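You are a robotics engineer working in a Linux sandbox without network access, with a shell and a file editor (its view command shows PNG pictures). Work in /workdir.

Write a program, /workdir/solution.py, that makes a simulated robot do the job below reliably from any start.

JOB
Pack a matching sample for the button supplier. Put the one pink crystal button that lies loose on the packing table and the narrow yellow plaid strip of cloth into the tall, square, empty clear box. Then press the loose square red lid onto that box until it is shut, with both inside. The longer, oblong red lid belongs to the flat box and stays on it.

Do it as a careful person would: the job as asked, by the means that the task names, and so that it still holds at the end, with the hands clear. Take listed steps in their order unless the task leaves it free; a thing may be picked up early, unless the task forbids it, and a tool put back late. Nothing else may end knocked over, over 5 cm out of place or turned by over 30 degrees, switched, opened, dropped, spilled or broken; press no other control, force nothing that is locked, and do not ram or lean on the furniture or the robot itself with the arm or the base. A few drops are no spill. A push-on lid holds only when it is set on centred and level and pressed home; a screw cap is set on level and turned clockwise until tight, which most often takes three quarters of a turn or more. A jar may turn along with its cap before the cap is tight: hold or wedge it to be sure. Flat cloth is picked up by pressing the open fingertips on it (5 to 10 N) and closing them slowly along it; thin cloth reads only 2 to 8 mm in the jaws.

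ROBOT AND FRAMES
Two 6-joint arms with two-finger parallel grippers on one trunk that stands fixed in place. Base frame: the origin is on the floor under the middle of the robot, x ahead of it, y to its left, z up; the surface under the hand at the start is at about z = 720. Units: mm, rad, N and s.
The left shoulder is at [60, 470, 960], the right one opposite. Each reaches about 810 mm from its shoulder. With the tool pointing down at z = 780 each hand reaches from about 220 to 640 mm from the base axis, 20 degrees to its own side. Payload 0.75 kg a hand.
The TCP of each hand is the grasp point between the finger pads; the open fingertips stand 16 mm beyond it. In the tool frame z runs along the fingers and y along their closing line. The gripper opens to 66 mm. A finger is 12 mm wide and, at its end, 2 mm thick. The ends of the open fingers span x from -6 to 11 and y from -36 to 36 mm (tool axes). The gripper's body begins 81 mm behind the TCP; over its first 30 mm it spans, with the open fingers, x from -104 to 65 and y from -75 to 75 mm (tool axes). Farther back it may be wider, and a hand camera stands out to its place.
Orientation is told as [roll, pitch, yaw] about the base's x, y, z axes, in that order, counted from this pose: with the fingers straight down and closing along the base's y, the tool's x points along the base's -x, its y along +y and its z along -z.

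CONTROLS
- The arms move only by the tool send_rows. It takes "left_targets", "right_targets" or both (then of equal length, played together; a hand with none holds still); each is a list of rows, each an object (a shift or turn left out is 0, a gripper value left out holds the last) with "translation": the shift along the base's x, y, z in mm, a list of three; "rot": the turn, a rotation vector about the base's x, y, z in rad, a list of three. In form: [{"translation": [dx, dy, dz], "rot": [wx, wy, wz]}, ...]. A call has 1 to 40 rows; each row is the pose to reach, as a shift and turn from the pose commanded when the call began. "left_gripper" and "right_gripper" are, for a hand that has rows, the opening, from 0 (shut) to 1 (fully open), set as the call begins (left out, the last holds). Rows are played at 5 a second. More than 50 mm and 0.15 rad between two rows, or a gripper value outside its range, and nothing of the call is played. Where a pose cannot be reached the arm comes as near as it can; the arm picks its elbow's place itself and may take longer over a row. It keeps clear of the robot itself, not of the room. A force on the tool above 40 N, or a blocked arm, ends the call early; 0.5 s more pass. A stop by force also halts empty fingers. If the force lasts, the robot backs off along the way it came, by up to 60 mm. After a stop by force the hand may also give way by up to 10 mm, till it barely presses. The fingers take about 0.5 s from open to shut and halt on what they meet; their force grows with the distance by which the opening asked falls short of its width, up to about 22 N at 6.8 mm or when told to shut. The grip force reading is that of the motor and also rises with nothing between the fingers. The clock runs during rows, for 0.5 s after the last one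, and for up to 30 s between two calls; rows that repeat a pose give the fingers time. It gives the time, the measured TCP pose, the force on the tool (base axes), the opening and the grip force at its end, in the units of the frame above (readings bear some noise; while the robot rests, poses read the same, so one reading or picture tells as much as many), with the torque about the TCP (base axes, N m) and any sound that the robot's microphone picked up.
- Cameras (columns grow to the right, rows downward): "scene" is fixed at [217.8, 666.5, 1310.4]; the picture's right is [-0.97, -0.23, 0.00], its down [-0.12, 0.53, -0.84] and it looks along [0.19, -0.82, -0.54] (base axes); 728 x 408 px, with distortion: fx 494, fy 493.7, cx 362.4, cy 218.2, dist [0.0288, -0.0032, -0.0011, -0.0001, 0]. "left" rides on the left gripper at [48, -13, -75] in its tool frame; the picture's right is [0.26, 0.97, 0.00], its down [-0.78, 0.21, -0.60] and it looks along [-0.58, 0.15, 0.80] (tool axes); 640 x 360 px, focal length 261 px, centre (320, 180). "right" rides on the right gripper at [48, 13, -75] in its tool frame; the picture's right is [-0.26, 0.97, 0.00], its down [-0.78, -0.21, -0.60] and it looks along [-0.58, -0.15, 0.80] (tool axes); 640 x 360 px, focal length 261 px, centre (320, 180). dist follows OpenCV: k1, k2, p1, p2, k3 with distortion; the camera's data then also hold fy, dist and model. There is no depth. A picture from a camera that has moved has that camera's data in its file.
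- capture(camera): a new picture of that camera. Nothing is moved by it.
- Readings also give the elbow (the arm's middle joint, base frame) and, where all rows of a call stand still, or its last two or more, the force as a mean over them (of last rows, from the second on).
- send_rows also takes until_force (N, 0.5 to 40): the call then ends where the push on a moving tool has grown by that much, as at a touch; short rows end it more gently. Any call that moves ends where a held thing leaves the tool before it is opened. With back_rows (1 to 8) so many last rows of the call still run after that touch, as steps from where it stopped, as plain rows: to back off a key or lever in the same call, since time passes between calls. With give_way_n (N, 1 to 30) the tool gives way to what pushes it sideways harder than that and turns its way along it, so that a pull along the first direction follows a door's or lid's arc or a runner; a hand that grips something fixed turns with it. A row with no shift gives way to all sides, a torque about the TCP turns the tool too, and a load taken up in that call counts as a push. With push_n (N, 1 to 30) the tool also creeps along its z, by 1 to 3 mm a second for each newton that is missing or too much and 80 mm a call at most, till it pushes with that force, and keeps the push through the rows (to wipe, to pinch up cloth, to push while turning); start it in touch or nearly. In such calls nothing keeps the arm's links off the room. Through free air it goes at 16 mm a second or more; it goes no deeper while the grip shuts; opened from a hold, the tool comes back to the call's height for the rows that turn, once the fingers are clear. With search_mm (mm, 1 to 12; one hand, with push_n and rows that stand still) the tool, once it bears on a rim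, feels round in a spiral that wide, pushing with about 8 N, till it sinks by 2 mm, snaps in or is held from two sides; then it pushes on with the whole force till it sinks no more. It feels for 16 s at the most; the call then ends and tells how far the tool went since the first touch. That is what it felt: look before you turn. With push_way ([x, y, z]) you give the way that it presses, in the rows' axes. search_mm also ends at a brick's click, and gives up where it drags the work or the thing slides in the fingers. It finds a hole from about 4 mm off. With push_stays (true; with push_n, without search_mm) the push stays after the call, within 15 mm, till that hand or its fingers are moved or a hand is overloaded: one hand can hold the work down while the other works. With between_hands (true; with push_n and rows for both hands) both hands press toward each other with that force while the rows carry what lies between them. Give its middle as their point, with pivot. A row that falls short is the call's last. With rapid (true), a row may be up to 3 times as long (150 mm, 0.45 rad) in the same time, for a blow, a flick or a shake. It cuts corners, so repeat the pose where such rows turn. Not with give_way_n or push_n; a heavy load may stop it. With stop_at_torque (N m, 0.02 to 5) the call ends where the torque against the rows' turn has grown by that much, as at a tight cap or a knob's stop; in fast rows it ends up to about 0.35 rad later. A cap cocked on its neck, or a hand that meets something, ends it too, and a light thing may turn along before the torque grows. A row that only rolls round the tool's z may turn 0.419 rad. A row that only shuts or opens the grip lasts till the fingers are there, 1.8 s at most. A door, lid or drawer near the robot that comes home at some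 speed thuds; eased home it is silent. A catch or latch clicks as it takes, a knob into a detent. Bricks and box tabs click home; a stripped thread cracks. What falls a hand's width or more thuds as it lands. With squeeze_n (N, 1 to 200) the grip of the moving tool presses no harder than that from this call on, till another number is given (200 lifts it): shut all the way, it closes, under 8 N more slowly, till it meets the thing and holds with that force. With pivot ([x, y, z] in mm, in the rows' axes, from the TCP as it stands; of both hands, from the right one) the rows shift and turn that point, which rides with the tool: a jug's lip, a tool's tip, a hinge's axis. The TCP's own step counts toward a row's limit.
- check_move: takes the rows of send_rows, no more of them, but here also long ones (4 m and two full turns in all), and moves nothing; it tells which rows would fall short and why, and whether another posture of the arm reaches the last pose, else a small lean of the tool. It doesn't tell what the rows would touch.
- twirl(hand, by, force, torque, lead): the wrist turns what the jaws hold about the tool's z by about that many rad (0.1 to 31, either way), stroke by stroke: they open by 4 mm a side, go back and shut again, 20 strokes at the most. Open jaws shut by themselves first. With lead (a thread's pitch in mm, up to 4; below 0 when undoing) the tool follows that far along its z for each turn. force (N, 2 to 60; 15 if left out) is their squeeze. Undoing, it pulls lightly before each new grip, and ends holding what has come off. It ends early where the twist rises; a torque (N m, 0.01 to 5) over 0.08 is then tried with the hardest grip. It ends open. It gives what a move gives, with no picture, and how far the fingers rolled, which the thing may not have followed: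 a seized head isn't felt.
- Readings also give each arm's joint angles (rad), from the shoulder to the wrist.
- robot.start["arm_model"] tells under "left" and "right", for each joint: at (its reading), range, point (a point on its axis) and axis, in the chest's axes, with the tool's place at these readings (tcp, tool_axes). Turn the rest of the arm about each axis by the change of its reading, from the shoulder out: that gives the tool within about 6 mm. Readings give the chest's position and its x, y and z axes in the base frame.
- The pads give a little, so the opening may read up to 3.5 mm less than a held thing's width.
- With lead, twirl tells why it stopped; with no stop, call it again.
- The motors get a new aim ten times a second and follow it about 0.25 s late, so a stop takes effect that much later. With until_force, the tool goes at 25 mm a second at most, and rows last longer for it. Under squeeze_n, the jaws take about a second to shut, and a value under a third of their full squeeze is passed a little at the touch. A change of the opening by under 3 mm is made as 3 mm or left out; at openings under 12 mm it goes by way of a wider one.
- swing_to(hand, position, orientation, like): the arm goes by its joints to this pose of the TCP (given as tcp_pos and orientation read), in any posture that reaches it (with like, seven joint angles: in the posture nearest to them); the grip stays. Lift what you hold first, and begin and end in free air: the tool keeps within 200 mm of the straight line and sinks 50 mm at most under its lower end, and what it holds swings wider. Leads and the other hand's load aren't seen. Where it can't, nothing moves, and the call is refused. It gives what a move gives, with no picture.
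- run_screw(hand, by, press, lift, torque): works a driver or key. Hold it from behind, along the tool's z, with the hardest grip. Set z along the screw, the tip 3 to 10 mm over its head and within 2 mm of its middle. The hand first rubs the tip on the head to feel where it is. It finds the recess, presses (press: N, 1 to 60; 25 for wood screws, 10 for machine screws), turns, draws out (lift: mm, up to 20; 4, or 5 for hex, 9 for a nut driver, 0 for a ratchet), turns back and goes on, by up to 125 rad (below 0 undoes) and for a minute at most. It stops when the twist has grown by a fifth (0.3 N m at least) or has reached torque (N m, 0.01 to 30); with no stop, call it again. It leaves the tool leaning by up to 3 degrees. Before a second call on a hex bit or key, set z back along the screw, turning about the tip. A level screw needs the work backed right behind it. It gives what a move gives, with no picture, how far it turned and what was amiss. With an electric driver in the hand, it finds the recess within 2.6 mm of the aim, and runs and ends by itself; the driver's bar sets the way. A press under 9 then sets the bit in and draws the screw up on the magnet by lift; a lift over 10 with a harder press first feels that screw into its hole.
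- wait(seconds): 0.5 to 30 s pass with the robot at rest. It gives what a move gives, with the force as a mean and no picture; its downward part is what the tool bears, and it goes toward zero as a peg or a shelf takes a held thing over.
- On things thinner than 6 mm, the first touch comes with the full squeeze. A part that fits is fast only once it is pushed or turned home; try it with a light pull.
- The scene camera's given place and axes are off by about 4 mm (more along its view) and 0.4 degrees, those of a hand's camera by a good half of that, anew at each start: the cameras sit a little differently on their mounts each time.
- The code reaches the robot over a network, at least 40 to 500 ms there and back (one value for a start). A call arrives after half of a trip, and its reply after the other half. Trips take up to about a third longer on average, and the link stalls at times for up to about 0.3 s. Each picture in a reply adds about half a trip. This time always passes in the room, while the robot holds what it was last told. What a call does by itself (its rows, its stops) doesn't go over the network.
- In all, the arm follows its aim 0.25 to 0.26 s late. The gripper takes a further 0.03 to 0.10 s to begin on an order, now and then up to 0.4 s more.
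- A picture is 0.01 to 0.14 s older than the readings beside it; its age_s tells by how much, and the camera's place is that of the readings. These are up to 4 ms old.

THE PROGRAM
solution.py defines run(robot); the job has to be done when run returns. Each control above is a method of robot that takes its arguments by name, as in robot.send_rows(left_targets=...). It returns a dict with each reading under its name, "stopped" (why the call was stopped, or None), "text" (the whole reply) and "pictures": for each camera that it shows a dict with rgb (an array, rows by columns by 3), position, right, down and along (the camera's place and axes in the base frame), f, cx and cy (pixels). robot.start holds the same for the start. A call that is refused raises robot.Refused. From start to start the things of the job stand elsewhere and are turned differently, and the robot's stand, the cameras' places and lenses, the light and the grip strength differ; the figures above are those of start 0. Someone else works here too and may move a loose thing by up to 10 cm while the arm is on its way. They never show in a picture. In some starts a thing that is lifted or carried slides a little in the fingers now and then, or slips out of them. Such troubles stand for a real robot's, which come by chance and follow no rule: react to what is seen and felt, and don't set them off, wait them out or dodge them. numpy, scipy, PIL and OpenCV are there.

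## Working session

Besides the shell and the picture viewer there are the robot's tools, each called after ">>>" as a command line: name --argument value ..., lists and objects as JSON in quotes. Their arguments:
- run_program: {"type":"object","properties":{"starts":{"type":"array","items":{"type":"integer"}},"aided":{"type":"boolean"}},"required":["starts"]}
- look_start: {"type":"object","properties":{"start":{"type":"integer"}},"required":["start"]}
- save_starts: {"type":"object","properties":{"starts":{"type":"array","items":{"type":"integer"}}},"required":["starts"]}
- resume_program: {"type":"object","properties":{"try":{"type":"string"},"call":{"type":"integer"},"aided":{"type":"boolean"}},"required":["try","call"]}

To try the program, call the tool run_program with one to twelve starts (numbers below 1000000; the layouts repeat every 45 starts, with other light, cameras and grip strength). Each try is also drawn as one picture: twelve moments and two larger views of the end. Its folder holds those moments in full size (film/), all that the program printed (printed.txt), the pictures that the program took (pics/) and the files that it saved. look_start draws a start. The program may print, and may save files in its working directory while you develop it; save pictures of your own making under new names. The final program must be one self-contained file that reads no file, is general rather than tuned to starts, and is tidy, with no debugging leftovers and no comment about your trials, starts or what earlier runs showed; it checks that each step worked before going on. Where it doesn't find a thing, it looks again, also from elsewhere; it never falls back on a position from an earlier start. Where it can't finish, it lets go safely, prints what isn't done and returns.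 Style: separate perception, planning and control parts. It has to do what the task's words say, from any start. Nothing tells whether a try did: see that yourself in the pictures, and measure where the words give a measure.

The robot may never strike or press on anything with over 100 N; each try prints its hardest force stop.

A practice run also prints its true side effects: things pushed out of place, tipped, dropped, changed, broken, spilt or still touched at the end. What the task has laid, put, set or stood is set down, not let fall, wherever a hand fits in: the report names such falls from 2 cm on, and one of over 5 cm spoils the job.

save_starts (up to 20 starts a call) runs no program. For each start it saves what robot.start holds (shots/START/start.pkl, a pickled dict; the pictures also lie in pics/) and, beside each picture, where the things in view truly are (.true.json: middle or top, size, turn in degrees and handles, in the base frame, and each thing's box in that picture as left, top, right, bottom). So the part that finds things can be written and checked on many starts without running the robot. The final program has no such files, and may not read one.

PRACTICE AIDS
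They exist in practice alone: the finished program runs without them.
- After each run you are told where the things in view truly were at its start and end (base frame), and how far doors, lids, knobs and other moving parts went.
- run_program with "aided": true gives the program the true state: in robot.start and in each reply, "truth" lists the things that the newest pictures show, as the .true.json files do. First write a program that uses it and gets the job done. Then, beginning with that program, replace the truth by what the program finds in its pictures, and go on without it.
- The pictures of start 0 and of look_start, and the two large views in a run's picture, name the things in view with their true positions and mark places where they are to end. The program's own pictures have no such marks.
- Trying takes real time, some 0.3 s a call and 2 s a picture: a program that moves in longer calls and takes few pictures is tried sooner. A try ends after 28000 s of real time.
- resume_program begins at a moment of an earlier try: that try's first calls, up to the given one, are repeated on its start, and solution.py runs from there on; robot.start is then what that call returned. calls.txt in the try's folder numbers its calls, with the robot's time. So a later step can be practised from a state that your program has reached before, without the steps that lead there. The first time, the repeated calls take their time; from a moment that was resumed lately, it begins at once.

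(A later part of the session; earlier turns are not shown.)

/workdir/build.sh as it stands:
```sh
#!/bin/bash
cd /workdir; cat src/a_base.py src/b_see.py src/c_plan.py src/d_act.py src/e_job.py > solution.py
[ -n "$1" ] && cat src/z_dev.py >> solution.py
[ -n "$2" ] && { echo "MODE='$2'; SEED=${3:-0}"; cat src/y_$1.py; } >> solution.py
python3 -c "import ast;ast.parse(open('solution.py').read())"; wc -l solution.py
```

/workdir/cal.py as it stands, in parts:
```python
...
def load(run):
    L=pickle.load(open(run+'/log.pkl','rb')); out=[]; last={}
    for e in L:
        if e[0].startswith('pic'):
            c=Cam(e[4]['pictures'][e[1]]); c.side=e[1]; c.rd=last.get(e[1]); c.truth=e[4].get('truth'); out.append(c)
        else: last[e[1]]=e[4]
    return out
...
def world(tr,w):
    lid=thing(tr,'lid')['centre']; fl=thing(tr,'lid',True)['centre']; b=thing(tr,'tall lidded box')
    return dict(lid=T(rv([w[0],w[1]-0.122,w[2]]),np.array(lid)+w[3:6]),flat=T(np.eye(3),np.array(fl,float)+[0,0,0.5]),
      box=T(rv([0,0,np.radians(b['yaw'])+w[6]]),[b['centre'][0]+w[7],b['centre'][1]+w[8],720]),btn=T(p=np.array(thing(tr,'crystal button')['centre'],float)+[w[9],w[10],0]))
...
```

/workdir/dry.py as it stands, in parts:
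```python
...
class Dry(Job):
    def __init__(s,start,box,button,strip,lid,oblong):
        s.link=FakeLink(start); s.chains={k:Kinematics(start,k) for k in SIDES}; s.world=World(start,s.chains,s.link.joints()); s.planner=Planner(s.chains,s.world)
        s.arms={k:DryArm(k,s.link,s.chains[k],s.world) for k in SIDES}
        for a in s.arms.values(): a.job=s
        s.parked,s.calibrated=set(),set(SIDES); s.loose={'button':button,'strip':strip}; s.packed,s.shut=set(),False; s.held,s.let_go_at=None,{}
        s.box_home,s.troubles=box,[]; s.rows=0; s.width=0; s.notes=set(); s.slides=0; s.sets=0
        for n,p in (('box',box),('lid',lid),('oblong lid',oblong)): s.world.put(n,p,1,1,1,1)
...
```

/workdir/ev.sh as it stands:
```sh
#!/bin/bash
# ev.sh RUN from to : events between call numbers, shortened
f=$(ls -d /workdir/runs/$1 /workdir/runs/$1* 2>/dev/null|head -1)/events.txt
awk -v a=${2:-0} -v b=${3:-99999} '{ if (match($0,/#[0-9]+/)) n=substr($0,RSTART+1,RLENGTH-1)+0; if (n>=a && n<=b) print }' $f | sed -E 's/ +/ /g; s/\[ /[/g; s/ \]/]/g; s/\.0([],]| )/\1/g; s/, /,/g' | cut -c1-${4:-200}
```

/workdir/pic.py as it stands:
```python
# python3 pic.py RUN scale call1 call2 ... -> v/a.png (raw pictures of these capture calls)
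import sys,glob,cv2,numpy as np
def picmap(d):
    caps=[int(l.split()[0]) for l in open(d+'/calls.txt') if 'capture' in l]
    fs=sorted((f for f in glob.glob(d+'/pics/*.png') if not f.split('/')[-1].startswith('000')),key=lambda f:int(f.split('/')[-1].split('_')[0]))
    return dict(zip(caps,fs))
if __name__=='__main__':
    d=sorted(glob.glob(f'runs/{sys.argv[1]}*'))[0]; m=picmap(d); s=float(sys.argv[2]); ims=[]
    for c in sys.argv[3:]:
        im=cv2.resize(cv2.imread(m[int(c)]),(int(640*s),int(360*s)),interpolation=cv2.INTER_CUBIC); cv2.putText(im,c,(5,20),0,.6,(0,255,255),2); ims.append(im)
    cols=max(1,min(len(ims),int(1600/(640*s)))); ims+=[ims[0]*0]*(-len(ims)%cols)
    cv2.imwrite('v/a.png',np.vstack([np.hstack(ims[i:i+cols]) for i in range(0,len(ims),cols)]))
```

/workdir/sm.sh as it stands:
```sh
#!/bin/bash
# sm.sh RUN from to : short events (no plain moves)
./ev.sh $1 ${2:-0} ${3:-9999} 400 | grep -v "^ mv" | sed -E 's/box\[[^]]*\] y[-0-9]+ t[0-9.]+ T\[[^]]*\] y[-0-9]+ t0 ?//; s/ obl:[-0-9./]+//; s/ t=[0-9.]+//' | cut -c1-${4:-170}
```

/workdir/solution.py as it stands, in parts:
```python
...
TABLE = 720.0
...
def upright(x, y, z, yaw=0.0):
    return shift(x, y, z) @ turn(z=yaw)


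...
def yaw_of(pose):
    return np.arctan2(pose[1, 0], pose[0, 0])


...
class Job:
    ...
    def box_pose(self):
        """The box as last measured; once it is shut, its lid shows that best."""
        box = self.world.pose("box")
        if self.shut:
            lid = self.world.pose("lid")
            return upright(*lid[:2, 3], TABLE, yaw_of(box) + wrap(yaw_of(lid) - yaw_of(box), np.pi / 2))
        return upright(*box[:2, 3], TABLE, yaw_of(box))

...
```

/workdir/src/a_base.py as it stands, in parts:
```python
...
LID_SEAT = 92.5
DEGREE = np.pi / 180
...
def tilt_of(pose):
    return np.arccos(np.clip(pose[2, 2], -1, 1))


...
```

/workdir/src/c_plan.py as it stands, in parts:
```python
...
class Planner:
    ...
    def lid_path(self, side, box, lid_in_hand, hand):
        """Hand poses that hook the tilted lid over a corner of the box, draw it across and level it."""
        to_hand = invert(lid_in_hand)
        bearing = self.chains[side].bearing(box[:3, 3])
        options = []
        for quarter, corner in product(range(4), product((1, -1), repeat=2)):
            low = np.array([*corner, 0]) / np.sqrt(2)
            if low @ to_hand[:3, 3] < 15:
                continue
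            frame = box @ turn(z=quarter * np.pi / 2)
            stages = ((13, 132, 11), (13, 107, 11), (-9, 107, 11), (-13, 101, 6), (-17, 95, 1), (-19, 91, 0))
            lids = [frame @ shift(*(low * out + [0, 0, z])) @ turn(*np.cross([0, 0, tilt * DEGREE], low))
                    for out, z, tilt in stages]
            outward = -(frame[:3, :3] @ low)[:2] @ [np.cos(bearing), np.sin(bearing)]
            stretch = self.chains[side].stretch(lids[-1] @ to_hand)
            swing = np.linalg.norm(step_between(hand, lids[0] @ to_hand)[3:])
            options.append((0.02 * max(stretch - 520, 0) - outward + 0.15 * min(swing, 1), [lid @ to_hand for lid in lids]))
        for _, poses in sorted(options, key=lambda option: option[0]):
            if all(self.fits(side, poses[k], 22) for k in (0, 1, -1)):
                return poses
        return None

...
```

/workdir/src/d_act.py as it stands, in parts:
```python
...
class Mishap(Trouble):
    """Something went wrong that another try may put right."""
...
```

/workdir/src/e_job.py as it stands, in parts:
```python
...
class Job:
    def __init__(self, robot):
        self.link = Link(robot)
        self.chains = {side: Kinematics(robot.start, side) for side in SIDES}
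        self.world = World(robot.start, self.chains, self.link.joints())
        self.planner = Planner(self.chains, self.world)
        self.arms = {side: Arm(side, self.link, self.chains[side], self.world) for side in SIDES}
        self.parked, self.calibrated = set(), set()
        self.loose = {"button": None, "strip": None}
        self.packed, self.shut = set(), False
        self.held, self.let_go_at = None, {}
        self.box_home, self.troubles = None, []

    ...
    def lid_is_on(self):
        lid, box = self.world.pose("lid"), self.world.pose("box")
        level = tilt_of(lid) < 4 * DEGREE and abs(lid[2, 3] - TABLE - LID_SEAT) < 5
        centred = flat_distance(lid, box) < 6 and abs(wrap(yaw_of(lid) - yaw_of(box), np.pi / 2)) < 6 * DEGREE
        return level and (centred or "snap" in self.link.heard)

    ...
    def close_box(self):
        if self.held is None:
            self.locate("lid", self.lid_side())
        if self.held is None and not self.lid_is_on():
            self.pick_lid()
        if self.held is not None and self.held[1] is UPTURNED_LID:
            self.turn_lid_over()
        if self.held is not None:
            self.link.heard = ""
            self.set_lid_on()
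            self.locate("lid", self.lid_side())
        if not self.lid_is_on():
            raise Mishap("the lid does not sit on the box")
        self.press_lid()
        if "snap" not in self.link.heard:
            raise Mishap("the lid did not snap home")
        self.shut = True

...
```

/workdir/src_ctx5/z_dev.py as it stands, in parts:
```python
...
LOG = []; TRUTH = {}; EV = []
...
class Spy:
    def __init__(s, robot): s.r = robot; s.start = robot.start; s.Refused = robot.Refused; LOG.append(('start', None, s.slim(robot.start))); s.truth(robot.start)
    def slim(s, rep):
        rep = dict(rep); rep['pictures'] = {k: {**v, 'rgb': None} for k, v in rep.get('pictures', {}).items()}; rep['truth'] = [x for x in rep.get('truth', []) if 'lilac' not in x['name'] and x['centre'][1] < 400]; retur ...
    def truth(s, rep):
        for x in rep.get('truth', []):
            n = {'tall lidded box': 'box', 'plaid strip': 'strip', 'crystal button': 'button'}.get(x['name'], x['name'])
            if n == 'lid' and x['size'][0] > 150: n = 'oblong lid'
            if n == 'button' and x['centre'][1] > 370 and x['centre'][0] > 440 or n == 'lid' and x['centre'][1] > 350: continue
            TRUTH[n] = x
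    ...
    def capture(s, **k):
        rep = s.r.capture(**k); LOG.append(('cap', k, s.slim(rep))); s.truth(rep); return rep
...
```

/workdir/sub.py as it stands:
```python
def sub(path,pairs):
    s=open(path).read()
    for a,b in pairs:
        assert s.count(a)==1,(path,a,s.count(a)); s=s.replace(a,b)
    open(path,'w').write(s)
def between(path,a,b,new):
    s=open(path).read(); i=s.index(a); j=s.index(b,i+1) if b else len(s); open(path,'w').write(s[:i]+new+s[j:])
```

>>> resume_program --try "035_start40" --call 223 --aided true

```text
start 40: the program ran to its end; ended at 362 s after 0 calls; force stops 0; side effects: lidded tub was pushed out of place; picture: runs/037_start40/film.png
truly, at the start (base frame, mm): crystal button middle [405.0, 64.0, 723.0], turned -1.0 degrees; tall lidded box middle [518.0, 89.0, 766.0], turned -82.0 degrees; plaid strip middle [476.0, 247.0, 721.0], its own corners [[433.0, 273.0, 721.0], [466.0, 204.0, 724.0], [501.0, 218.0, 721.0], [495.0, 254.0, 721.0]], 100% lying open; lid middle [447.0, -130.0, 791.0], turned -90.0 degrees; lid middle [490.0, -120.0, 779.0], turned 0.0 degrees; flat button box middle [490.0, -120.0, 750.0], turned 0.0 degrees
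truly, at the end (base frame, mm): crystal button middle [277.0, -25.0, 727.0], turned -21.0 degrees; tall lidded box middle [275.0, -28.0, 766.0], turned -82.0 degrees; plaid strip middle [259.0, -29.0, 731.0], its own corners [[232.0, -43.0, 725.0], [229.0, -34.0, 732.0], [264.0, -45.0, 725.0], [282.0, -23.0, 735.0]], 91% lying open; lid middle [395.0, -56.0, 764.0], turned -30.0 degrees; lid middle [503.0, -113.0, 779.0], turned 0.0 degrees; flat button box middle [503.0, -113.0, 750.0], turned 0.0 degrees; narrow zip bag of seven lilac buttons middle [554.0, 438.0, 735.0], its own corners [[507.0, 461.0, 730.0], [510.0, 409.0, 729.0], [603.0, 414.0, 738.0], [599.0, 467.0, 739.0]], 100% lying open; narrow zip bag of eight lilac buttons middle [550.0, 492.0, 734.0], its own corners [[597.0, 468.0, 728.0], [594.0, 521.0, 729.0], [502.0, 516.0, 738.0], [505.0, 463.0, 737.0]], 100% lying open; narrow zip bag of lilac buttons and one blue middle [558.0, 438.0, 727.0], its own corners [[606.0, 414.0, 729.0], [603.0, 467.0, 729.0], [510.0, 462.0, 726.0], [513.0, 409.0, 725.0]], 100% lying open; oblong tub middle [552.0, 492.0, 745.0], turned -87.0 degrees; narrow zip bag of blue buttons middle [553.0, 492.0, 727.0], its own corners [[505.0, 516.0, 729.0], [508.0, 463.0, 729.0], [601.0, 469.0, 726.0], [598.0, 521.0, 726.0]], 100% lying open; narrow zip bag of lilac buttons and one teal middle [552.0, 547.0, 734.0], its own corners [[505.0, 571.0, 729.0], [508.0, 519.0, 730.0], [601.0, 524.0, 737.0], [597.0, 577.0, 737.0]], 100% lying open; narrow zip bag of blue and lilac buttons middle [551.0, 547.0, 727.0], its own corners [[599.0, 523.0, 730.0], [596.0, 576.0, 728.0], [503.0, 571.0, 726.0], [506.0, 518.0, 726.0]], 100% lying open; narrow zip bag middle [631.0, 375.0, 722.0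], its own corners [[591.0, 405.0, 721.0], [587.0, 350.0, 722.0], [667.0, 345.0, 723.0], [671.0, 400.0, 721.0]], 100% lying open
Traceback (most recent call last):
  File "solution.py", line 2025, in run
    try: _run(Spy(robot))
         ~~~~^^^^^^^^^^^^
  File "solution.py", line 1968, in run
    job = Job(robot)
  File "solution.py", line 1309, in __init__
    self.world = World(robot.start, self.chains, self.link.joints())
                 ~~~~~^^^^^^^^^^^^^^^^^^^^^^^^^^^^^^^^^^^^^^^^^^^^^^
  File "solution.py", line 515, in __init__
    data = start["pictures"][camera]
           ~~~~~~~~~~~~~~~~~^^^^^^^^
KeyError: 'left'
```

```bash
cd /workdir && cat > /tmp/e.py <<'E'
from sub import *
sub('src/z_dev.py',[
("s.r = robot; s.start = robot.start; s.Refused = robot.Refused; LOG.append(('start', None, s.slim(robot.start))); s.truth(robot.start)",
 "s.r = robot; s.start = dict(robot.start); p = s.start.get('pictures') or {}; s.start['pictures'] = {c: p[c] if c in p else robot.capture(camera=c)['pictures'][c] for c in ('scene', 'left', 'right')}; s.Refused = robot.Refused; LOG.append(('start', None, s.slim(s.start))); s.truth(robot.start)"),
])
E
python3 /tmp/e.py && ./build.sh dev && cat >> solution.py <<'E'
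def _nopack(job, load): job.packed.add(load.name)
Job.pack = _nopack
_survey = Job.survey
def _s(job):
    job.world.lid_may_lean = True; job.seek = lambda n: None; _survey(job); job.box_home = upright(518, 89, TABLE, yaw_of(job.box_pose()))
Job.survey = _s
E
```

```text
2030 solution.py
```

>>> resume_program --try "035_start40" --call 223 --aided true

```text
start 40: the program ran to its end; ended at 696 s after 190 calls; force stops 0; side effects: none; picture: runs/038_start40/film.png
truly, at the start (base frame, mm): crystal button middle [405.0, 64.0, 723.0], turned -1.0 degrees; tall lidded box middle [518.0, 89.0, 766.0], turned -82.0 degrees; plaid strip middle [476.0, 247.0, 721.0], its own corners [[433.0, 273.0, 721.0], [466.0, 204.0, 724.0], [501.0, 218.0, 721.0], [495.0, 254.0, 721.0]], 100% lying open; lid middle [447.0, -130.0, 791.0], turned -90.0 degrees; lid middle [490.0, -120.0, 779.0], turned 0.0 degrees; flat button box middle [490.0, -120.0, 750.0], turned 0.0 degrees
truly, at the end (base frame, mm): crystal button middle [518.0, 90.0, 727.0], turned -8.0 degrees; tall lidded box middle [513.0, 88.0, 766.0], turned -83.0 degrees; plaid strip middle [496.0, 91.0, 729.0], its own corners [[489.0, 58.0, 725.0], [469.0, 74.0, 725.0], [506.0, 85.0, 729.0], [507.0, 113.0, 738.0]], 91% lying open; narrow zip bag of seven lilac buttons middle [554.0, 438.0, 735.0], its own corners [[507.0, 461.0, 730.0], [510.0, 409.0, 729.0], [603.0, 414.0, 738.0], [599.0, 467.0, 739.0]], 100% lying open; narrow zip bag of eight lilac buttons middle [550.0, 492.0, 734.0], its own corners [[597.0, 468.0, 728.0], [594.0, 521.0, 729.0], [502.0, 516.0, 738.0], [505.0, 463.0, 737.0]], 100% lying open; narrow zip bag of lilac buttons and one blue middle [558.0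, 438.0, 727.0], its own corners [[606.0, 414.0, 729.0], [603.0, 467.0, 729.0], [510.0, 462.0, 726.0], [513.0, 409.0, 725.0]], 100% lying open; oblong tub middle [552.0, 492.0, 745.0], turned -87.0 degrees; narrow zip bag of blue buttons middle [553.0, 492.0, 727.0], its own corners [[505.0, 516.0, 729.0], [508.0, 463.0, 729.0], [601.0, 469.0, 726.0], [598.0, 521.0, 726.0]], 100% lying open; narrow zip bag of lilac buttons and one teal middle [552.0, 547.0, 734.0], its own corners [[505.0, 571.0, 729.0], [508.0, 519.0, 730.0], [601.0, 524.0, 737.0], [597.0, 577.0, 737.0]], 100% lying open; lilac crystal button middle [588.0, 426.0, 727.0], turned -25.0 degrees; narrow zip bag of blue and lilac buttons middle [551.0, 547.0, 727.0], its own corners [[599.0, 523.0, 730.0], [596.0, 576.0, 728.0], [503.0, 571.0, 726.0], [506.0, 518.0, 726.0]], 100% lying open; lid middle [502.0, -114.0, 779.0], turned -1.0 degrees; lid middle [513.0, 88.0, 811.0], turned 7.0 degrees; flat button box middle [502.0, -114.0, 750.0], turned -1.0 degrees; narrow zip bag middle [631.0, 375.0, 722.0], its own corners [[591.0, 405.0, 721.0], [587.0, 350.0, 722.0], [667.0, 345.0, 723.0], [671.0, 400.0, 721.0]], 100% lying open
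Trying again: the lid does not sit on the box.
Trying again: the lid does not sit on the box.
Trying again: the lid is not in the fingers.
Done: the box is packed and shut.
```

```bash
cd /workdir && ./sm.sh 038_start40 36 200 190 | head -100
```

```text
 see #37 left lid:0.80/0.76/0 box:0.84/0.65/1 lid[401. -50.3 768.1] y152 t34.6 T[395,-56,764] y-30 t143
 see #39 left lid:0.88/0.74/0 box:0.91/0.67/0 lid[401.4 -50.5 768.] y152 t34.7 T[395,-56,764] y-30 t143
 see #42 right lid:0.62/0.49/0 box:0.95/0.74/0 lid[401.1 -50.6 768.] y151 t34.7 T[395,-56,764] y-30 t143
== close_box #42
 see #44 right lid:0.73/0.69/2 box:0.76/0.27/0 lid[400.5 -51.2 767.9] y152 t34.8 T[395,-56,764] y-30 t143
== pick_lid #44
== position_box #44 right
 see #46 right lid:0.76/0.65/3 box:0.75/0.67/4 lid[400.3 -52.2 767.2] y152 t34.9 T[395,-56,764] y-30 t143
 see #50 left lid:0.88/0.60/2 box:0.54/0.12/0 lid[400. -51.8 767.2] y152 t35 T[395,-56,764] y-30 t143
 grip l 17 -> 16.7
 grip l 0 -> 1.9
== turn_lid_over #63
 see #68 right lid:1.00/0.97/0 box:0.19/0.14/3 lid[383.9 1.1 928.6] y-2 t92.6 T[379,-3,928] y177 t93
 see #70 right lid:0.97/0.97/0 box:- lid[383.6 1.3 928.7] y-2 t92.5 T[379,-3,929] y177 t93
 grip r 17 -> 18.2
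 grip r 0 -> 11.0
 grip l 26 -> 26.2
== set_lid_on #81
 see #83 left lid:0.95/0.85/1 box:0.08/0.08/0 lid[337.2 -246.9 1002.2] y2 t0.5 T[330,-251,998] y180 t1
 find box left True box:0.91/0.91/0 box:0.93/0.93/22 box:0.91/0.91/0 [262.1 -13.6 720.]
 see #85 right lid:0.97/0.24/3 box:0.71/0.11/1
 see #86 left lid:0.98/0.85/4 box:0.83/0.59/2 lid[260.5 -37.3 847.] y99 t8.7 T[256,-39,845] y-80 t9
 see #88 right lid:- box:-
 see #89 left lid:0.99/0.92/0 box:0.79/0.55/1 lid[255.4 -26.6 849.3] y-168 t10.2 T[251,-30,847] y11 t10
 grip r 22 -> 21.7
 see #95 left lid:1.00/0.98/21 box:0.71/0.40/3 lid[268.6 -1. 823.6] y-164 t13.5 T[263,-2,823] y17 t14
 see #98 right lid:1.00/1.00/1 box:- lid[268.5 -0.9 823.5] y-163 t13.5 T[263,-2,823] y17 t14
PRINT Trying again: the lid does not sit on the box.
== recover #98
== close_box #98
 see #100 right lid:1.00/1.00/0 box:- lid[268.4 -1. 823.4] y-163 t13.5 T[263,-2,823] y17 t14
== pick_lid #100
 see #102 left lid:0.99/0.96/0 box:0.65/0.33/0 lid[268.2 -1.1 823.6] y-163 t13.5 T[263,-2,823] y17 t14
 see #104 right lid:0.99/0.45/1 box:-
 grip r 17 -> 17.9
 grip r 0 -> 11.0
== set_lid_on #116
 see #118 left lid:0.99/0.45/1 lid:1.00/0.91/0 lid[265.2 2.6 860.9] y-163 t14 T[261,3,858] y17 t14
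 see #120 right lid:- box:-
 see #121 left lid:0.98/0.90/0 box:0.60/0.42/1 lid[269.9 -1.7 852.] y-167 t11.4 T[266,-2,850] y13 t11
 grip r 22 -> 21.7
 see #127 left lid:1.00/1.00/5 box:0.94/0.38/2 lid[287.5 31.3 818.3] y-166 t6.2 T[283,32,817] y14 t6
 see #130 right lid:1.00/1.00/0 box:- lid[288.1 30.3 817.3] y-166 t6.1 T[283,32,817] y14 t6
PRINT Trying again: the lid does not sit on the box.
== recover #130
== close_box #130
 see #132 right lid:1.00/1.00/1 box:- lid[288.1 30.3 817.2] y-166 t6.1 T[283,32,817] y14 t6
== pick_lid #132
 see #134 right lid:0.90/0.90/1 box:0.79/0.31/1 lid[288.3 31.4 817.4] y-166 t6.3 T[283,32,817] y14 t6
 see #136 left lid:1.00/0.47/2 box:- lid[288.5 31.9 817.6] y-166 t6.3 T[283,32,817] y14 t6
 grip l 17 -> 16.7
 grip l 0 -> 0.0
PRINT Trying again: the lid is not in the fingers.
== recover #147
 grip l 26 -> 25.8
 grip l 25.8 -> 25.8
== close_box #151
 see #154 right box:- box:-
 find lid right True lid:0.68/0.53/3 lid:0.60/0.48/3 lid:0.97/0.97/9 lid:1.00/1.00/23 lid:1.00/1.00/0 [288.5 33.7 812.1]
== confirm_lid #154 right
 see #156 right lid:1.00/0.88/0 box:- lid[288.4 34. 812.] y-77 t0.5 T[282,34,813] y13 t0
 see #158 right lid:1.00/1.00/0 box:- lid[288.5 34.2 812.] y-77 t0.5 T[282,34,813] y13 t0
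== press_lid #158
 !! snap None
== recover #162
== restore_box #162
 see #165 left lid:1.00/1.00/0 box:- lid[287.4 35.6 812.1] y-77 t0.7 T[283,36,811] y13 t0
== slide_box #165
 see #167 left lid:1.00/1.00/0 box:- lid[287.5 35.5 812.2] y-77 t0.8 T[283,36,811] y13 t0
 see #169 left lid:1.00/0.44/1 box:-
 grip l 17 -> 17.5
 grip l 0 -> 10.6
 grip l 28 -> 27.7
 see #186 left lid:1.00/0.44/1 lid:0.96/0.96/0 lid[519.4 88.1 811.1] y8 t0.1 T[513,88,811] y7 t0
== recover #186
PRINT Done: the box is packed and shut.
cpu 13.093064591
```

```bash
cd /workdir && ./ev.sh 038_start40 40 100 330 | grep -E "see|find|==" | sed -E 's/ obl:[-0-9./]+//; s/lid\[[^]]*\] y[-0-9]+ t[0-9.]+ T\[[^]]*\] y[-0-9]+ t[0-9]+//' | cut -c1-170; ./ev.sh 038_start40 86 96 200 | grep mv; python3 rp.py 038_start40 83 86 89 95 2>&1 | tail -2
```

```text
 see #42 right lid:0.62/0.49/0 box:0.95/0.74/0 box[282.4 -24.1 720.] y8 t0 T[275,-28,766] y-82 t0 
== close_box #42 t=438.2
 see #44 right lid:0.73/0.69/2 box:0.76/0.27/0 box[281.8 -24.5 720.1] y8 t0 T[275,-28,766] y-82 t0 
== pick_lid #44 t=439.9
== position_box #44 t=439.9 right
 see #46 right lid:0.76/0.65/3 box:0.75/0.67/4 box[281.4 -25.2 720.1] y8 t0 T[275,-28,766] y-82 t0 
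 see #50 left lid:0.88/0.60/2 box:0.54/0.12/0 
== turn_lid_over #63 t=471.6
 see #68 right lid:1.00/0.97/0 box:0.19/0.14/3 
 see #70 right lid:0.97/0.97/0 box:- 
== set_lid_on #81 t=515.3
 see #83 left lid:0.95/0.85/1 box:0.08/0.08/0 
 find box left True box:0.91/0.91/0 box:0.93/0.93/22 box:0.91/0.91/0 [262.1 -13.6 720.]
 see #85 right lid:0.97/0.24/3 box:0.71/0.11/1
 see #86 left lid:0.98/0.85/4 box:0.83/0.59/2 box[261.8 -14.9 720.] y11 t0 T[255,-13,766] y-79 t0 
 see #88 right lid:- box:-
 see #89 left lid:0.99/0.92/0 box:0.79/0.55/1 box[261.8 -15.8 720.] y11 t0 T[255,-13,766] y-79 t0 
 see #95 left lid:1.00/0.98/21 box:0.71/0.40/3 box[276.8 9. 720.] y13 t0 T[270,13,766] y-75 t0 
 see #98 right lid:1.00/1.00/1 box:- 
== recover #98 t=550.0
== close_box #98 t=550.0
 see #100 right lid:1.00/1.00/0 box:- 
== pick_lid #100 t=551.2
 mv #87 r [262.6 -82.9 846.1] miss [0.1 -0.9 -1.5] op 11 F [0.8,3.9,5.9] str 396 
 mv #90 r [260.5 -84. 831.8] miss [-0. 0. 2.3] op 11 F [3.3,3.7,5.2] str 393 
 mv #91 r [260.5 -84. 821.8] miss [-0.2 0.7 0.8] op 11 F [1.1,-0.9,5.8] str 391 
 mv #92 r [278.3 -57.6 814.4] miss [0.6 2.2 5.6] op 11 F [-9.9,-15.9,7.7] str 462 touch
 mv #94 r [280.8 -59. 862.6] miss [1. -0.1 -3.1] op 22 F [-2.2,-2,-8.5] str 471 
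 mv #96 l [290. 400. 1000.] miss [0.8 -0.3 2.8] op 66.1 F [-9.6,1.8,-6.3] str 355 
                                                 ~~~~~~~~~~~~~~~~~~~~~~~~~~~~~~~~~~~~~~~~~~~~~~~~~~~~~~~~~^^^^^^^^^^
TypeError: 'NoneType' object is not subscriptable
```

```bash
cd /workdir && ls runs/038_start40/pics | head -8; head -8 runs/038_start40/calls.txt; sed -n 222,230p runs/038_start40/calls.txt; cat rp.py | head -40
```

```text
263_scene.json
263_scene.png
264_left.json
264_left.png
265_right.json
265_right.png
268_scene.json
268_scene.png
1 2.0 s send_rows
2 4.4 s send_rows
3 4.5 s capture
4 6.0 s capture
5 8.7 s send_rows
6 8.8 s capture
7 11.8 s send_rows
8 11.9 s capture
222 357.3 s send_rows
223 361.5 s send_rows
224 361.6 s capture
225 361.8 s capture
226 361.9 s capture
227 363.0 s send_rows
228 366.6 s send_rows
229 366.7 s capture
230 368.1 s capture
# python3 rp.py RUN call1 call2 ... : replays the run with the solution it was run with (sol.py), draws fits at the given capture calls, and pickles world snapshots
import sys,pickle,os,glob,copy
run_dir=os.path.abspath(sorted(glob.glob(f'runs/{sys.argv[1]}*'))[0]); want=[int(x) for x in sys.argv[2:] if x.isdigit()]
src=[x for x in sys.argv[2:] if x.endswith('.py')]
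log=pickle.load(open(run_dir+'/log.pkl','rb'))
exec(open(src[0] if src else run_dir+'/solution.py').read()); exec(open('dbg.py').read())
from pic import picmap
PM=picmap(run_dir)
def fat(rep,i):
    rep=dict(rep); rep['pictures']={k:{**v,'rgb':cv2.imread(PM[i] if i else f'{run_dir}/pics/000_{k}.png')[...,::-1].copy()} for k,v in rep.get('pictures',{}).items()}; return rep
class Done(BaseException): pass
class Fake:
    replay=True
    class Refused(Exception): pass
    def __init__(s): s.i=0; s.start=fat(log[0][2],0)
    def nxt(s,kind):
        s.i+=1
        if s.i>max(want)+1 or s.i>=len(log): raise Done()
        if log[s.i][0]!=kind: print('DIVERGED at',s.i); raise Done()
        s.last=fat(log[s.i][2],s.i); return s.last
    def send_rows(s,**k): return s.nxt('send')
    def capture(s,**k): return s.nxt('cap')
F=Fake(); ims=[]; _b=World.begin
def begin(w,p):
    _b(w,p)
    if F.i in want:
        rgb=F.last['pictures'][p.camera]['rgb']; im=drawfit(p,rgb,w,[n for n in SHAPES if n!='oblong lid'],zoom=2,half=None)
        im=cv2.resize(im,(1280,720)); cv2.putText(im,str(F.i),(5,30),0,1,(0,255,255),2); ims.append(im)
World.begin=begin
os.makedirs('/tmp/rp',exist_ok=True); os.chdir('/tmp/rp')
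try: run(F)
except Done: pass
os.chdir('/workdir')
if ims: tile([cv2.resize(i,(800,450),interpolation=cv2.INTER_AREA) for i in ims] if len(ims)>1 else ims,'v/rp.png',2 if len(ims)>1 else 1)
```

```bash
cd /workdir && cat > /tmp/e.py <<'E'
from sub import *
sub('src/c_plan.py',[
('stages = ((13, 132, 11), (13, 107, 11), (-9, 107, 11), (-13, 101, 6), (-17, 95, 1), (-19, 91, 0))',
 'stages = ((13, 134, 13), (13, 110, 13), (-9, 110, 13), (-13, 102, 7), (-17, 95, 1), (-19, 91, 0))'),
])
sub('src/e_job.py',[
('''        level = tilt_of(lid) < 4 * DEGREE and abs(lid[2, 3] - TABLE - LID_SEAT) < 5
''','''        level = tilt_of(lid) < 8 * DEGREE and abs(lid[2, 3] - TABLE - LID_SEAT) < 7
'''),
('''        self.packed, self.shut = set(), False
''','''        self.packed, self.shut, self.cocked = set(), False, False
'''),
('''        if self.held is None and not self.lid_is_on():
''','''        if self.held is None and (self.cocked or not self.lid_is_on()):
'''),
('''            self.link.heard = ""
''','''            self.link.heard, self.cocked = "", False
'''),
('''        if "snap" not in self.link.heard:
            raise Mishap("the lid did not snap home")
''','''        self.cocked = "snap" not in self.link.heard
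        if self.cocked:
            raise Mishap("the lid did not snap home")
'''),
])
sub('dry.py',[('s.packed,s.shut=set(),False','s.packed,s.shut,s.cocked=set(),False,False')])
E
python3 /tmp/e.py && ./build.sh drop lean 5
```

```text
2061 solution.py
```

>>> run_program --starts '[1,6,16,19,29,38]' --aided true

```text
start 1: the program ran to its end; ended at 303 s after 179 calls; force stops 0; side effects: none; picture: runs/039_start1/film.png
truly, at the start (base frame, mm): crystal button middle [213.0, 145.0, 723.0], turned -116.0 degrees; tall lidded box middle [440.0, 90.0, 766.0], turned 141.0 degrees; plaid strip middle [426.0, 297.0, 721.0], its own corners [[383.0, 323.0, 721.0], [416.0, 254.0, 724.0], [451.0, 268.0, 721.0], [445.0, 304.0, 721.0]], 100% lying open; lid middle [397.0, -80.0, 791.0], turned -90.0 degrees; lid middle [440.0, -70.0, 779.0], turned 0.0 degrees; flat button box middle [440.0, -70.0, 750.0], turned 0.0 degrees; lilac crystal button middle [553.0, 287.0, 723.0], turned -6.0 degrees; lilac crystal button middle [564.0, 261.0, 723.0], turned 26.0 degrees; lilac crystal button middle [566.0, 280.0, 723.0], turned 4.0 degrees; lilac crystal button middle [567.0, 296.0, 723.0], turned -76.0 degrees; lilac crystal button middle [578.0, 268.0, 723.0], turned 86.0 degrees; small zip bag middle [584.0, 287.0, 724.0], its own corners [[532.0, 296.0, 725.0], [556.0, 242.0, 725.0], [637.0, 277.0, 722.0], [612.0, 332.0, 721.0]], 100% lying open; lilac crystal button middle [581.0, 301.0, 723.0], turned -36.0 degrees; lilac crystal button middle [586.0, 287.0, 723.0], turned -86.0 degrees; lilac crystal button middle [596.0, 275.0, 723.0], turned -28.0 degrees; lilac crystal button middle [484.0, 474.0, 729.0], turned 42.0 degrees
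truly, at the end (base frame, mm): crystal button middle [213.0, 145.0, 723.0], turned -116.0 degrees; tall lidded box middle [445.0, 86.0, 766.0], turned 141.0 degrees; plaid strip middle [426.0, 297.0, 721.0], its own corners [[383.0, 323.0, 721.0], [416.0, 254.0, 724.0], [451.0, 268.0, 721.0], [445.0, 304.0, 721.0]], 100% lying open; lilac crystal button middle [474.0, 499.0, 728.0], turned 55.0 degrees; lilac crystal button middle [489.0, 487.0, 729.0], turned -66.0 degrees; lilac crystal button middle [498.0, 476.0, 732.0], turned -13.0 degrees; narrow zip bag of seven lilac buttons middle [504.0, 488.0, 735.0], its own corners [[457.0, 511.0, 730.0], [460.0, 459.0, 729.0], [553.0, 464.0, 738.0], [549.0, 517.0, 739.0]], 100% lying open; lilac crystal button middle [501.0, 495.0, 732.0], turned -43.0 degrees; crystal button middle [473.0, 534.0, 727.0], turned -24.0 degrees; lilac crystal button middle [507.0, 482.0, 727.0], turned -59.0 degrees; narrow zip bag of lilac buttons and one blue middle [508.0, 488.0, 727.0], its own corners [[556.0, 464.0, 729.0], [553.0, 517.0, 729.0], [460.0, 512.0, 726.0], [463.0, 459.0, 725.0]], 100% lying open; lilac crystal button middle [501.0, 530.0, 733.0], turned -53.0 degrees; crystal button middle [509.0, 502.0, 727.0], turned 48.0 degrees; narrow zip bag of eight lilac buttons middle [500.0, 542.0, 734.0], its own corners [[547.0, 518.0, 728.0], [544.0, 571.0, 729.0], [452.0, 566.0, 738.0], [455.0, 513.0, 737.0]], 100% lying open; lilac crystal button middle [521.0, 479.0, 727.0], turned 77.0 degrees; lilac crystal button middle [499.0, 544.0, 733.0], turned -33.0 degrees
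Trying again: dropped on purpose.
Trying again: the lid is not in the fingers.
Done: the box is packed and shut.

start 6: the program ran to its end; ended at 638 s after 329 calls; force stops 0; side effects: none; picture: runs/039_start6/film.png
truly, at the start (base frame, mm): crystal button middle [389.0, 148.0, 723.0], turned -116.0 degrees; tall lidded box middle [527.0, -24.0, 766.0], turned -157.0 degrees; plaid strip middle [426.0, 197.0, 721.0], its own corners [[383.0, 223.0, 721.0], [416.0, 154.0, 724.0], [451.0, 168.0, 721.0], [445.0, 204.0, 721.0]], 100% lying open; lid middle [397.0, -180.0, 791.0], turned -90.0 degrees; lid middle [440.0, -170.0, 779.0], turned 0.0 degrees; flat button box middle [440.0, -170.0, 750.0], turned 0.0 degrees; lilac crystal button middle [553.0, 187.0, 723.0], turned -6.0 degrees; lilac crystal button middle [564.0, 161.0, 723.0], turned 26.0 degrees; lilac crystal button middle [566.0, 180.0, 723.0], turned 4.0 degrees; lilac crystal button middle [567.0, 196.0, 723.0], turned -76.0 degrees; lilac crystal button middle [578.0, 168.0, 723.0], turned 86.0 degrees; small zip bag middle [584.0, 187.0, 724.0], its own corners [[532.0, 196.0, 725.0], [556.0, 142.0, 725.0], [637.0, 177.0, 722.0], [612.0, 232.0, 721.0]], 100% lying open; lilac crystal button middle [581.0, 201.0, 723.0], turned -36.0 degrees; lilac crystal button middle [586.0, 187.0, 723.0], turned -86.0 degrees; lilac crystal button middle [595.0, 175.0, 723.0], turned -28.0 degrees; lilac crystal button middle [484.0, 374.0, 729.0], turned 42.0 degrees
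truly, at the end (base frame, mm): crystal button middle [389.0, 148.0, 723.0], turned -116.0 degrees; tall lidded box middle [518.0, -25.0, 766.0], turned -156.0 degrees; plaid strip middle [426.0, 197.0, 721.0], its own corners [[383.0, 223.0, 721.0], [416.0, 154.0, 724.0], [451.0, 168.0, 721.0], [445.0, 204.0, 721.0]], 100% lying open; lilac crystal button middle [474.0, 399.0, 728.0], turned 55.0 degrees; lilac crystal button middle [475.0, 384.0, 728.0], turned 84.0 degrees; crystal button middle [473.0, 434.0, 727.0], turned -24.0 degrees; crystal button middle [474.0, 449.0, 727.0], turned -37.0 degrees; lilac crystal button middle [484.0, 374.0, 729.0], turned 42.0 degrees; lilac crystal button middle [488.0, 400.0, 730.0], turned 84.0 degrees; lilac crystal button middle [489.0, 387.0, 729.0], turned -66.0 degrees; lilac crystal button middle [472.0, 484.0, 728.0], turned -72.0 degrees; lilac crystal button middle [498.0, 376.0, 732.0], turned -13.0 degrees; narrow zip bag of seven lilac buttons middle [504.0, 388.0, 735.0], its own corners [[457.0, 411.0, 730.0], [460.0, 359.0, 729.0], [553.0, 364.0, 738.0], [549.0, 417.0, 739.0]], 100% lying open; crystal button middle [491.0, 434.0, 727.0], turned 5.0 degrees; lilac crystal button middle [501.0, 430.0, 733.0], turned -53.0 degrees; narrow zip bag of eight lilac buttons middle [500.0, 442.0, 734.0], its own corners [[547.0, 418.0, 728.0], [544.0, 471.0, 729.0], [452.0, 466.0, 738.0], [455.0, 413.0, 737.0]], 100% lying open
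Trying again: the box is no longer where it was.
Trying again: dropped on purpose.
Trying again: the lid is not in the fingers.
Trying again: the lid is not in the fingers.
Trying again: the lid is not in the fingers.
Trying again: the lid is not in the fingers.
Trying again: the lid is not in the fingers.
Trying again: the lid is not in the fingers.
Trying again: the lid is not in the fingers.
Not done: the lid is not shut; the lid is not in the fingers.

start 16: the program ran to its end; ended at 291 s after 161 calls; force stops 0; side effects: none; picture: runs/039_start16/film.png
truly, at the start (base frame, mm): crystal button middle [351.0, 173.0, 723.0], turned -168.0 degrees; tall lidded box middle [346.0, 56.0, 766.0], turned -146.0 degrees; plaid strip middle [426.0, 247.0, 721.0], its own corners [[383.0, 273.0, 721.0], [416.0, 204.0, 724.0], [451.0, 218.0, 721.0], [445.0, 254.0, 721.0]], 100% lying open; lid middle [397.0, -130.0, 791.0], turned -90.0 degrees; lid middle [440.0, -120.0, 779.0], turned 0.0 degrees; flat button box middle [440.0, -120.0, 750.0], turned 0.0 degrees; square tub middle [590.0, -280.0, 754.0], turned -90.0 degrees; lilac crystal button middle [552.0, 237.0, 723.0], turned -6.0 degrees; lilac crystal button middle [564.0, 212.0, 723.0], turned 26.0 degrees; lilac crystal button middle [566.0, 230.0, 723.0], turned 5.0 degrees; lilac crystal button middle [567.0, 247.0, 723.0], turned -76.0 degrees; lilac crystal button middle [578.0, 218.0, 723.0], turned 86.0 degrees; small zip bag middle [584.0, 237.0, 724.0], its own corners [[532.0, 246.0, 725.0], [556.0, 192.0, 725.0], [637.0, 228.0, 722.0], [612.0, 282.0, 721.0]], 100% lying open; lilac crystal button middle [586.0, 237.0, 723.0], turned -86.0 degrees; lilac crystal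 button middle [581.0, 251.0, 723.0], turned -36.0 degrees; lilac crystal button middle [595.0, 225.0, 723.0], turned -28.0 degrees
truly, at the end (base frame, mm): crystal button middle [351.0, 173.0, 723.0], turned -168.0 degrees; tall lidded box middle [341.0, 48.0, 766.0], turned -148.0 degrees; plaid strip middle [426.0, 247.0, 721.0], its own corners [[383.0, 273.0, 721.0], [416.0, 204.0, 724.0], [451.0, 218.0, 721.0], [445.0, 254.0, 721.0]], 100% lying open; lilac crystal button middle [475.0, 434.0, 728.0], turned 84.0 degrees; lilac crystal button middle [484.0, 424.0, 729.0], turned 42.0 degrees; lilac crystal button middle [489.0, 437.0, 729.0], turned -66.0 degrees; lilac crystal button middle [498.0, 426.0, 732.0], turned -13.0 degrees; narrow zip bag of seven lilac buttons middle [504.0, 438.0, 735.0], its own corners [[457.0, 461.0, 730.0], [460.0, 409.0, 729.0], [553.0, 414.0, 738.0], [549.0, 467.0, 739.0]], 100% lying open; lilac crystal button middle [501.0, 445.0, 732.0], turned -43.0 degrees; lilac crystal button middle [507.0, 432.0, 727.0], turned -59.0 degrees; narrow zip bag of eight lilac buttons middle [500.0, 492.0, 734.0], its own corners [[547.0, 468.0, 728.0], [544.0, 521.0, 729.0], [452.0, 516.0, 738.0], [455.0, 463.0, 737.0]], 100% lying open; narrow zip bag of lilac buttons and one blue middle [508.0, 438.0, 727.0], its own corners [[556.0, 414.0, 729.0], [553.0, 467.0, 729.0], [460.0, 462.0, 726.0], [463.0, 409.0, 725.0]], 100% lying open; oblong tub middle [502.0, 493.0, 745.0], turned -87.0 degrees; lilac crystal button middle [521.0, 429.0, 727.0], turned 77.0 degrees; lilac crystal button middle [537.0, 426.0, 727.0], turned -25.0 degrees; lilac crystal button middle [538.0, 442.0, 727.0], turned -63.0 degrees
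Trying again: dropped on purpose.
Trying again: the lid is not in the fingers.
Done: the box is packed and shut.

start 19: the program ran to its end; ended at 323 s after 174 calls; force stops 0; side effects: none; picture: runs/039_start19/film.png
truly, at the start (base frame, mm): crystal button middle [388.0, 203.0, 723.0], turned -54.0 degrees; tall lidded box middle [415.0, 79.0, 766.0], turned 100.0 degrees; plaid strip middle [426.0, 247.0, 721.0], its own corners [[383.0, 273.0, 721.0], [416.0, 204.0, 724.0], [451.0, 218.0, 721.0], [445.0, 254.0, 721.0]], 100% lying open; lid middle [397.0, -130.0, 791.0], turned -90.0 degrees; lid middle [440.0, -120.0, 779.0], turned 0.0 degrees; flat button box middle [440.0, -120.0, 750.0], turned 0.0 degrees; square tub middle [590.0, -280.0, 754.0], turned -90.0 degrees
truly, at the end (base frame, mm): crystal button middle [388.0, 203.0, 723.0], turned -54.0 degrees; plaid strip middle [426.0, 247.0, 721.0], its own corners [[383.0, 273.0, 721.0], [416.0, 204.0, 724.0], [451.0, 218.0, 721.0], [445.0, 254.0, 721.0]], 100% lying open; lilac crystal button middle [475.0, 434.0, 728.0], turned 84.0 degrees; lilac crystal button middle [474.0, 449.0, 728.0], turned 55.0 degrees; lilac crystal button middle [484.0, 424.0, 729.0], turned 42.0 degrees; lilac crystal button middle [489.0, 437.0, 729.0], turned -66.0 degrees; lilac crystal button middle [488.0, 450.0, 730.0], turned 84.0 degrees; lilac crystal button middle [498.0, 426.0, 732.0], turned -13.0 degrees; crystal button middle [473.0, 484.0, 727.0], turned -24.0 degrees; narrow zip bag of seven lilac buttons middle [504.0, 438.0, 735.0], its own corners [[457.0, 461.0, 730.0], [460.0, 409.0, 729.0], [553.0, 414.0, 738.0], [549.0, 467.0, 739.0]], 100% lying open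; lilac crystal button middle [501.0, 445.0, 732.0], turned -43.0 degrees; crystal button middle [474.0, 499.0, 727.0], turned -37.0 degrees; lilac crystal button middle [501.0, 480.0, 733.0], turned -53.0 degrees; crystal button middle [491.0, 484.0, 727.0], turned 5.0 degrees; lilac crystal button middle [507.0, 432.0, 727.0], turned -59.0 degrees; narrow zip bag of eight lilac buttons middle [500.0, 492.0, 734.0], its own corners [[547.0, 468.0, 728.0], [544.0, 521.0, 729.0], [452.0, 516.0, 738.0], [455.0, 463.0, 737.0]], 100% lying open
Trying again: the box is no longer where it was.
Trying again: dropped on purpose.
Done: the box is packed and shut.

start 29: the program ran to its end; ended at 302 s after 186 calls; force stops 0; side effects: none; picture: runs/039_start29/film.png
truly, at the start (base frame, mm): crystal button middle [386.0, 187.0, 723.0], turned 135.0 degrees; tall lidded box middle [325.0, 71.0, 766.0], turned 67.0 degrees; plaid strip middle [426.0, 247.0, 721.0], its own corners [[383.0, 273.0, 721.0], [416.0, 204.0, 724.0], [451.0, 218.0, 721.0], [445.0, 254.0, 721.0]], 100% lying open; lid middle [397.0, -130.0, 791.0], turned -90.0 degrees; lid middle [440.0, -120.0, 779.0], turned 0.0 degrees; flat button box middle [440.0, -120.0, 750.0], turned 0.0 degrees; lilac crystal button middle [553.0, 237.0, 723.0], turned -6.0 degrees; lilac crystal button middle [564.0, 211.0, 723.0], turned 26.0 degrees; lilac crystal button middle [566.0, 230.0, 723.0], turned 4.0 degrees; lilac crystal button middle [567.0, 246.0, 723.0], turned -76.0 degrees; lilac crystal button middle [578.0, 218.0, 723.0], turned 86.0 degrees; small zip bag middle [584.0, 237.0, 724.0], its own corners [[532.0, 246.0, 725.0], [556.0, 192.0, 725.0], [637.0, 227.0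, 722.0], [612.0, 282.0, 721.0]], 100% lying open; lilac crystal button middle [581.0, 251.0, 723.0], turned -36.0 degrees; lilac crystal button middle [586.0, 237.0, 723.0], turned -86.0 degrees; lilac crystal button middle [595.0, 225.0, 723.0], turned -28.0 degrees; lilac crystal button middle [498.0, 426.0, 732.0], turned -13.0 degrees
truly, at the end (base frame, mm): crystal button middle [386.0, 187.0, 723.0], turned 135.0 degrees; plaid strip middle [426.0, 247.0, 721.0], its own corners [[383.0, 273.0, 721.0], [416.0, 204.0, 724.0], [451.0, 218.0, 721.0], [445.0, 254.0, 721.0]], 100% lying open; lilac crystal button middle [475.0, 434.0, 728.0], turned 84.0 degrees; lilac crystal button middle [474.0, 449.0, 728.0], turned 55.0 degrees; lilac crystal button middle [484.0, 424.0, 729.0], turned 42.0 degrees; lilac crystal button middle [489.0, 437.0, 729.0], turned -66.0 degrees; crystal button middle [473.0, 484.0, 727.0], turned -24.0 degrees; lilac crystal button middle [488.0, 450.0, 730.0], turned 84.0 degrees; lilac crystal button middle [498.0, 426.0, 732.0], turned -13.0 degrees; narrow zip bag of seven lilac buttons middle [504.0, 438.0, 735.0], its own corners [[457.0, 461.0, 730.0], [460.0, 409.0, 729.0], [553.0, 414.0, 738.0], [549.0, 467.0, 739.0]], 100% lying open; lilac crystal button middle [501.0, 445.0, 732.0], turned -43.0 degrees; crystal button middle [491.0, 484.0, 727.0], turned 5.0 degrees; lilac crystal button middle [501.0, 480.0, 733.0], turned -53.0 degrees; lilac crystal button middle [507.0, 432.0, 727.0], turned -59.0 degrees; narrow zip bag of eight lilac buttons middle [500.0, 492.0, 734.0], its own corners [[547.0, 468.0, 728.0], [544.0, 521.0, 729.0], [452.0, 516.0, 738.0], [455.0, 463.0, 737.0]], 100% lying open; lilac crystal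 button middle [499.0, 494.0, 733.0], turned -33.0 degrees
Trying again: dropped on purpose.
Trying again: the right hand was stopped: stopped in row 7 (right hand): the held thing left the tool; the commanded pose is now the measured one.
Done: the box is packed and shut.

start 38: the program ran to its end; ended at 305 s after 161 calls; force stops 0; side effects: none; picture: runs/039_start38/film.png
truly, at the start (base frame, mm): crystal button middle [362.0, 101.0, 723.0], turned 36.0 degrees; tall lidded box middle [365.0, -38.0, 766.0], turned -85.0 degrees; plaid strip middle [426.0, 197.0, 721.0], its own corners [[383.0, 223.0, 721.0], [416.0, 154.0, 724.0], [451.0, 168.0, 721.0], [445.0, 204.0, 721.0]], 100% lying open; lid middle [397.0, -180.0, 791.0], turned -90.0 degrees; lid middle [440.0, -170.0, 779.0], turned 0.0 degrees; flat button box middle [440.0, -170.0, 750.0], turned 0.0 degrees; lilac crystal button middle [552.0, 187.0, 723.0], turned -6.0 degrees; lilac crystal button middle [564.0, 162.0, 723.0], turned 26.0 degrees; lilac crystal button middle [566.0, 180.0, 723.0], turned 5.0 degrees; lilac crystal button middle [567.0, 197.0, 723.0], turned -76.0 degrees; lilac crystal button middle [578.0, 168.0, 723.0], turned 86.0 degrees; square tub middle [590.0, -330.0, 754.0], turned -90.0 degrees; small zip bag middle [584.0, 187.0, 724.0], its own corners [[532.0, 196.0, 725.0], [556.0, 142.0, 725.0], [637.0, 178.0, 722.0], [612.0, 232.0, 721.0]], 100% lying open; lilac crystal button middle [586.0, 187.0, 723.0], turned -86.0 degrees; lilac crystal button middle [581.0, 201.0, 723.0], turned -36.0 degrees; lilac crystal button middle [595.0, 175.0, 723.0], turned -28.0 degrees
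truly, at the end (base frame, mm): crystal button middle [362.0, 101.0, 723.0], turned 36.0 degrees; tall lidded box middle [376.0, -16.0, 766.0], turned -84.0 degrees; plaid strip middle [426.0, 197.0, 721.0], its own corners [[383.0, 223.0, 721.0], [416.0, 154.0, 724.0], [451.0, 168.0, 721.0], [445.0, 204.0, 721.0]], 100% lying open; lilac crystal button middle [474.0, 399.0, 728.0], turned 55.0 degrees; lilac crystal button middle [475.0, 384.0, 728.0], turned 84.0 degrees; crystal button middle [473.0, 434.0, 727.0], turned -24.0 degrees; lilac crystal button middle [484.0, 374.0, 729.0], turned 42.0 degrees; crystal button middle [474.0, 449.0, 727.0], turned -37.0 degrees; lilac crystal button middle [488.0, 400.0, 730.0], turned 84.0 degrees; lilac crystal button middle [489.0, 387.0, 729.0], turned -66.0 degrees; lilac crystal button middle [498.0, 376.0, 732.0], turned -13.0 degrees; narrow zip bag of seven lilac buttons middle [504.0, 388.0, 735.0], its own corners [[457.0, 411.0, 730.0], [460.0, 359.0, 729.0], [553.0, 364.0, 738.0], [549.0, 417.0, 739.0]], 100% lying open; lilac crystal button middle [472.0, 484.0, 728.0], turned -72.0 degrees; lilac crystal button middle [501.0, 395.0, 732.0], turned -43.0 degrees; crystal button middle [491.0, 434.0, 727.0], turned 5.0 degrees; lilac crystal button middle [501.0, 430.0, 733.0], turned -53.0 degrees
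Trying again: dropped on purpose.
Trying again: the lid is not in the fingers.
Done: the box is packed and shut.
```

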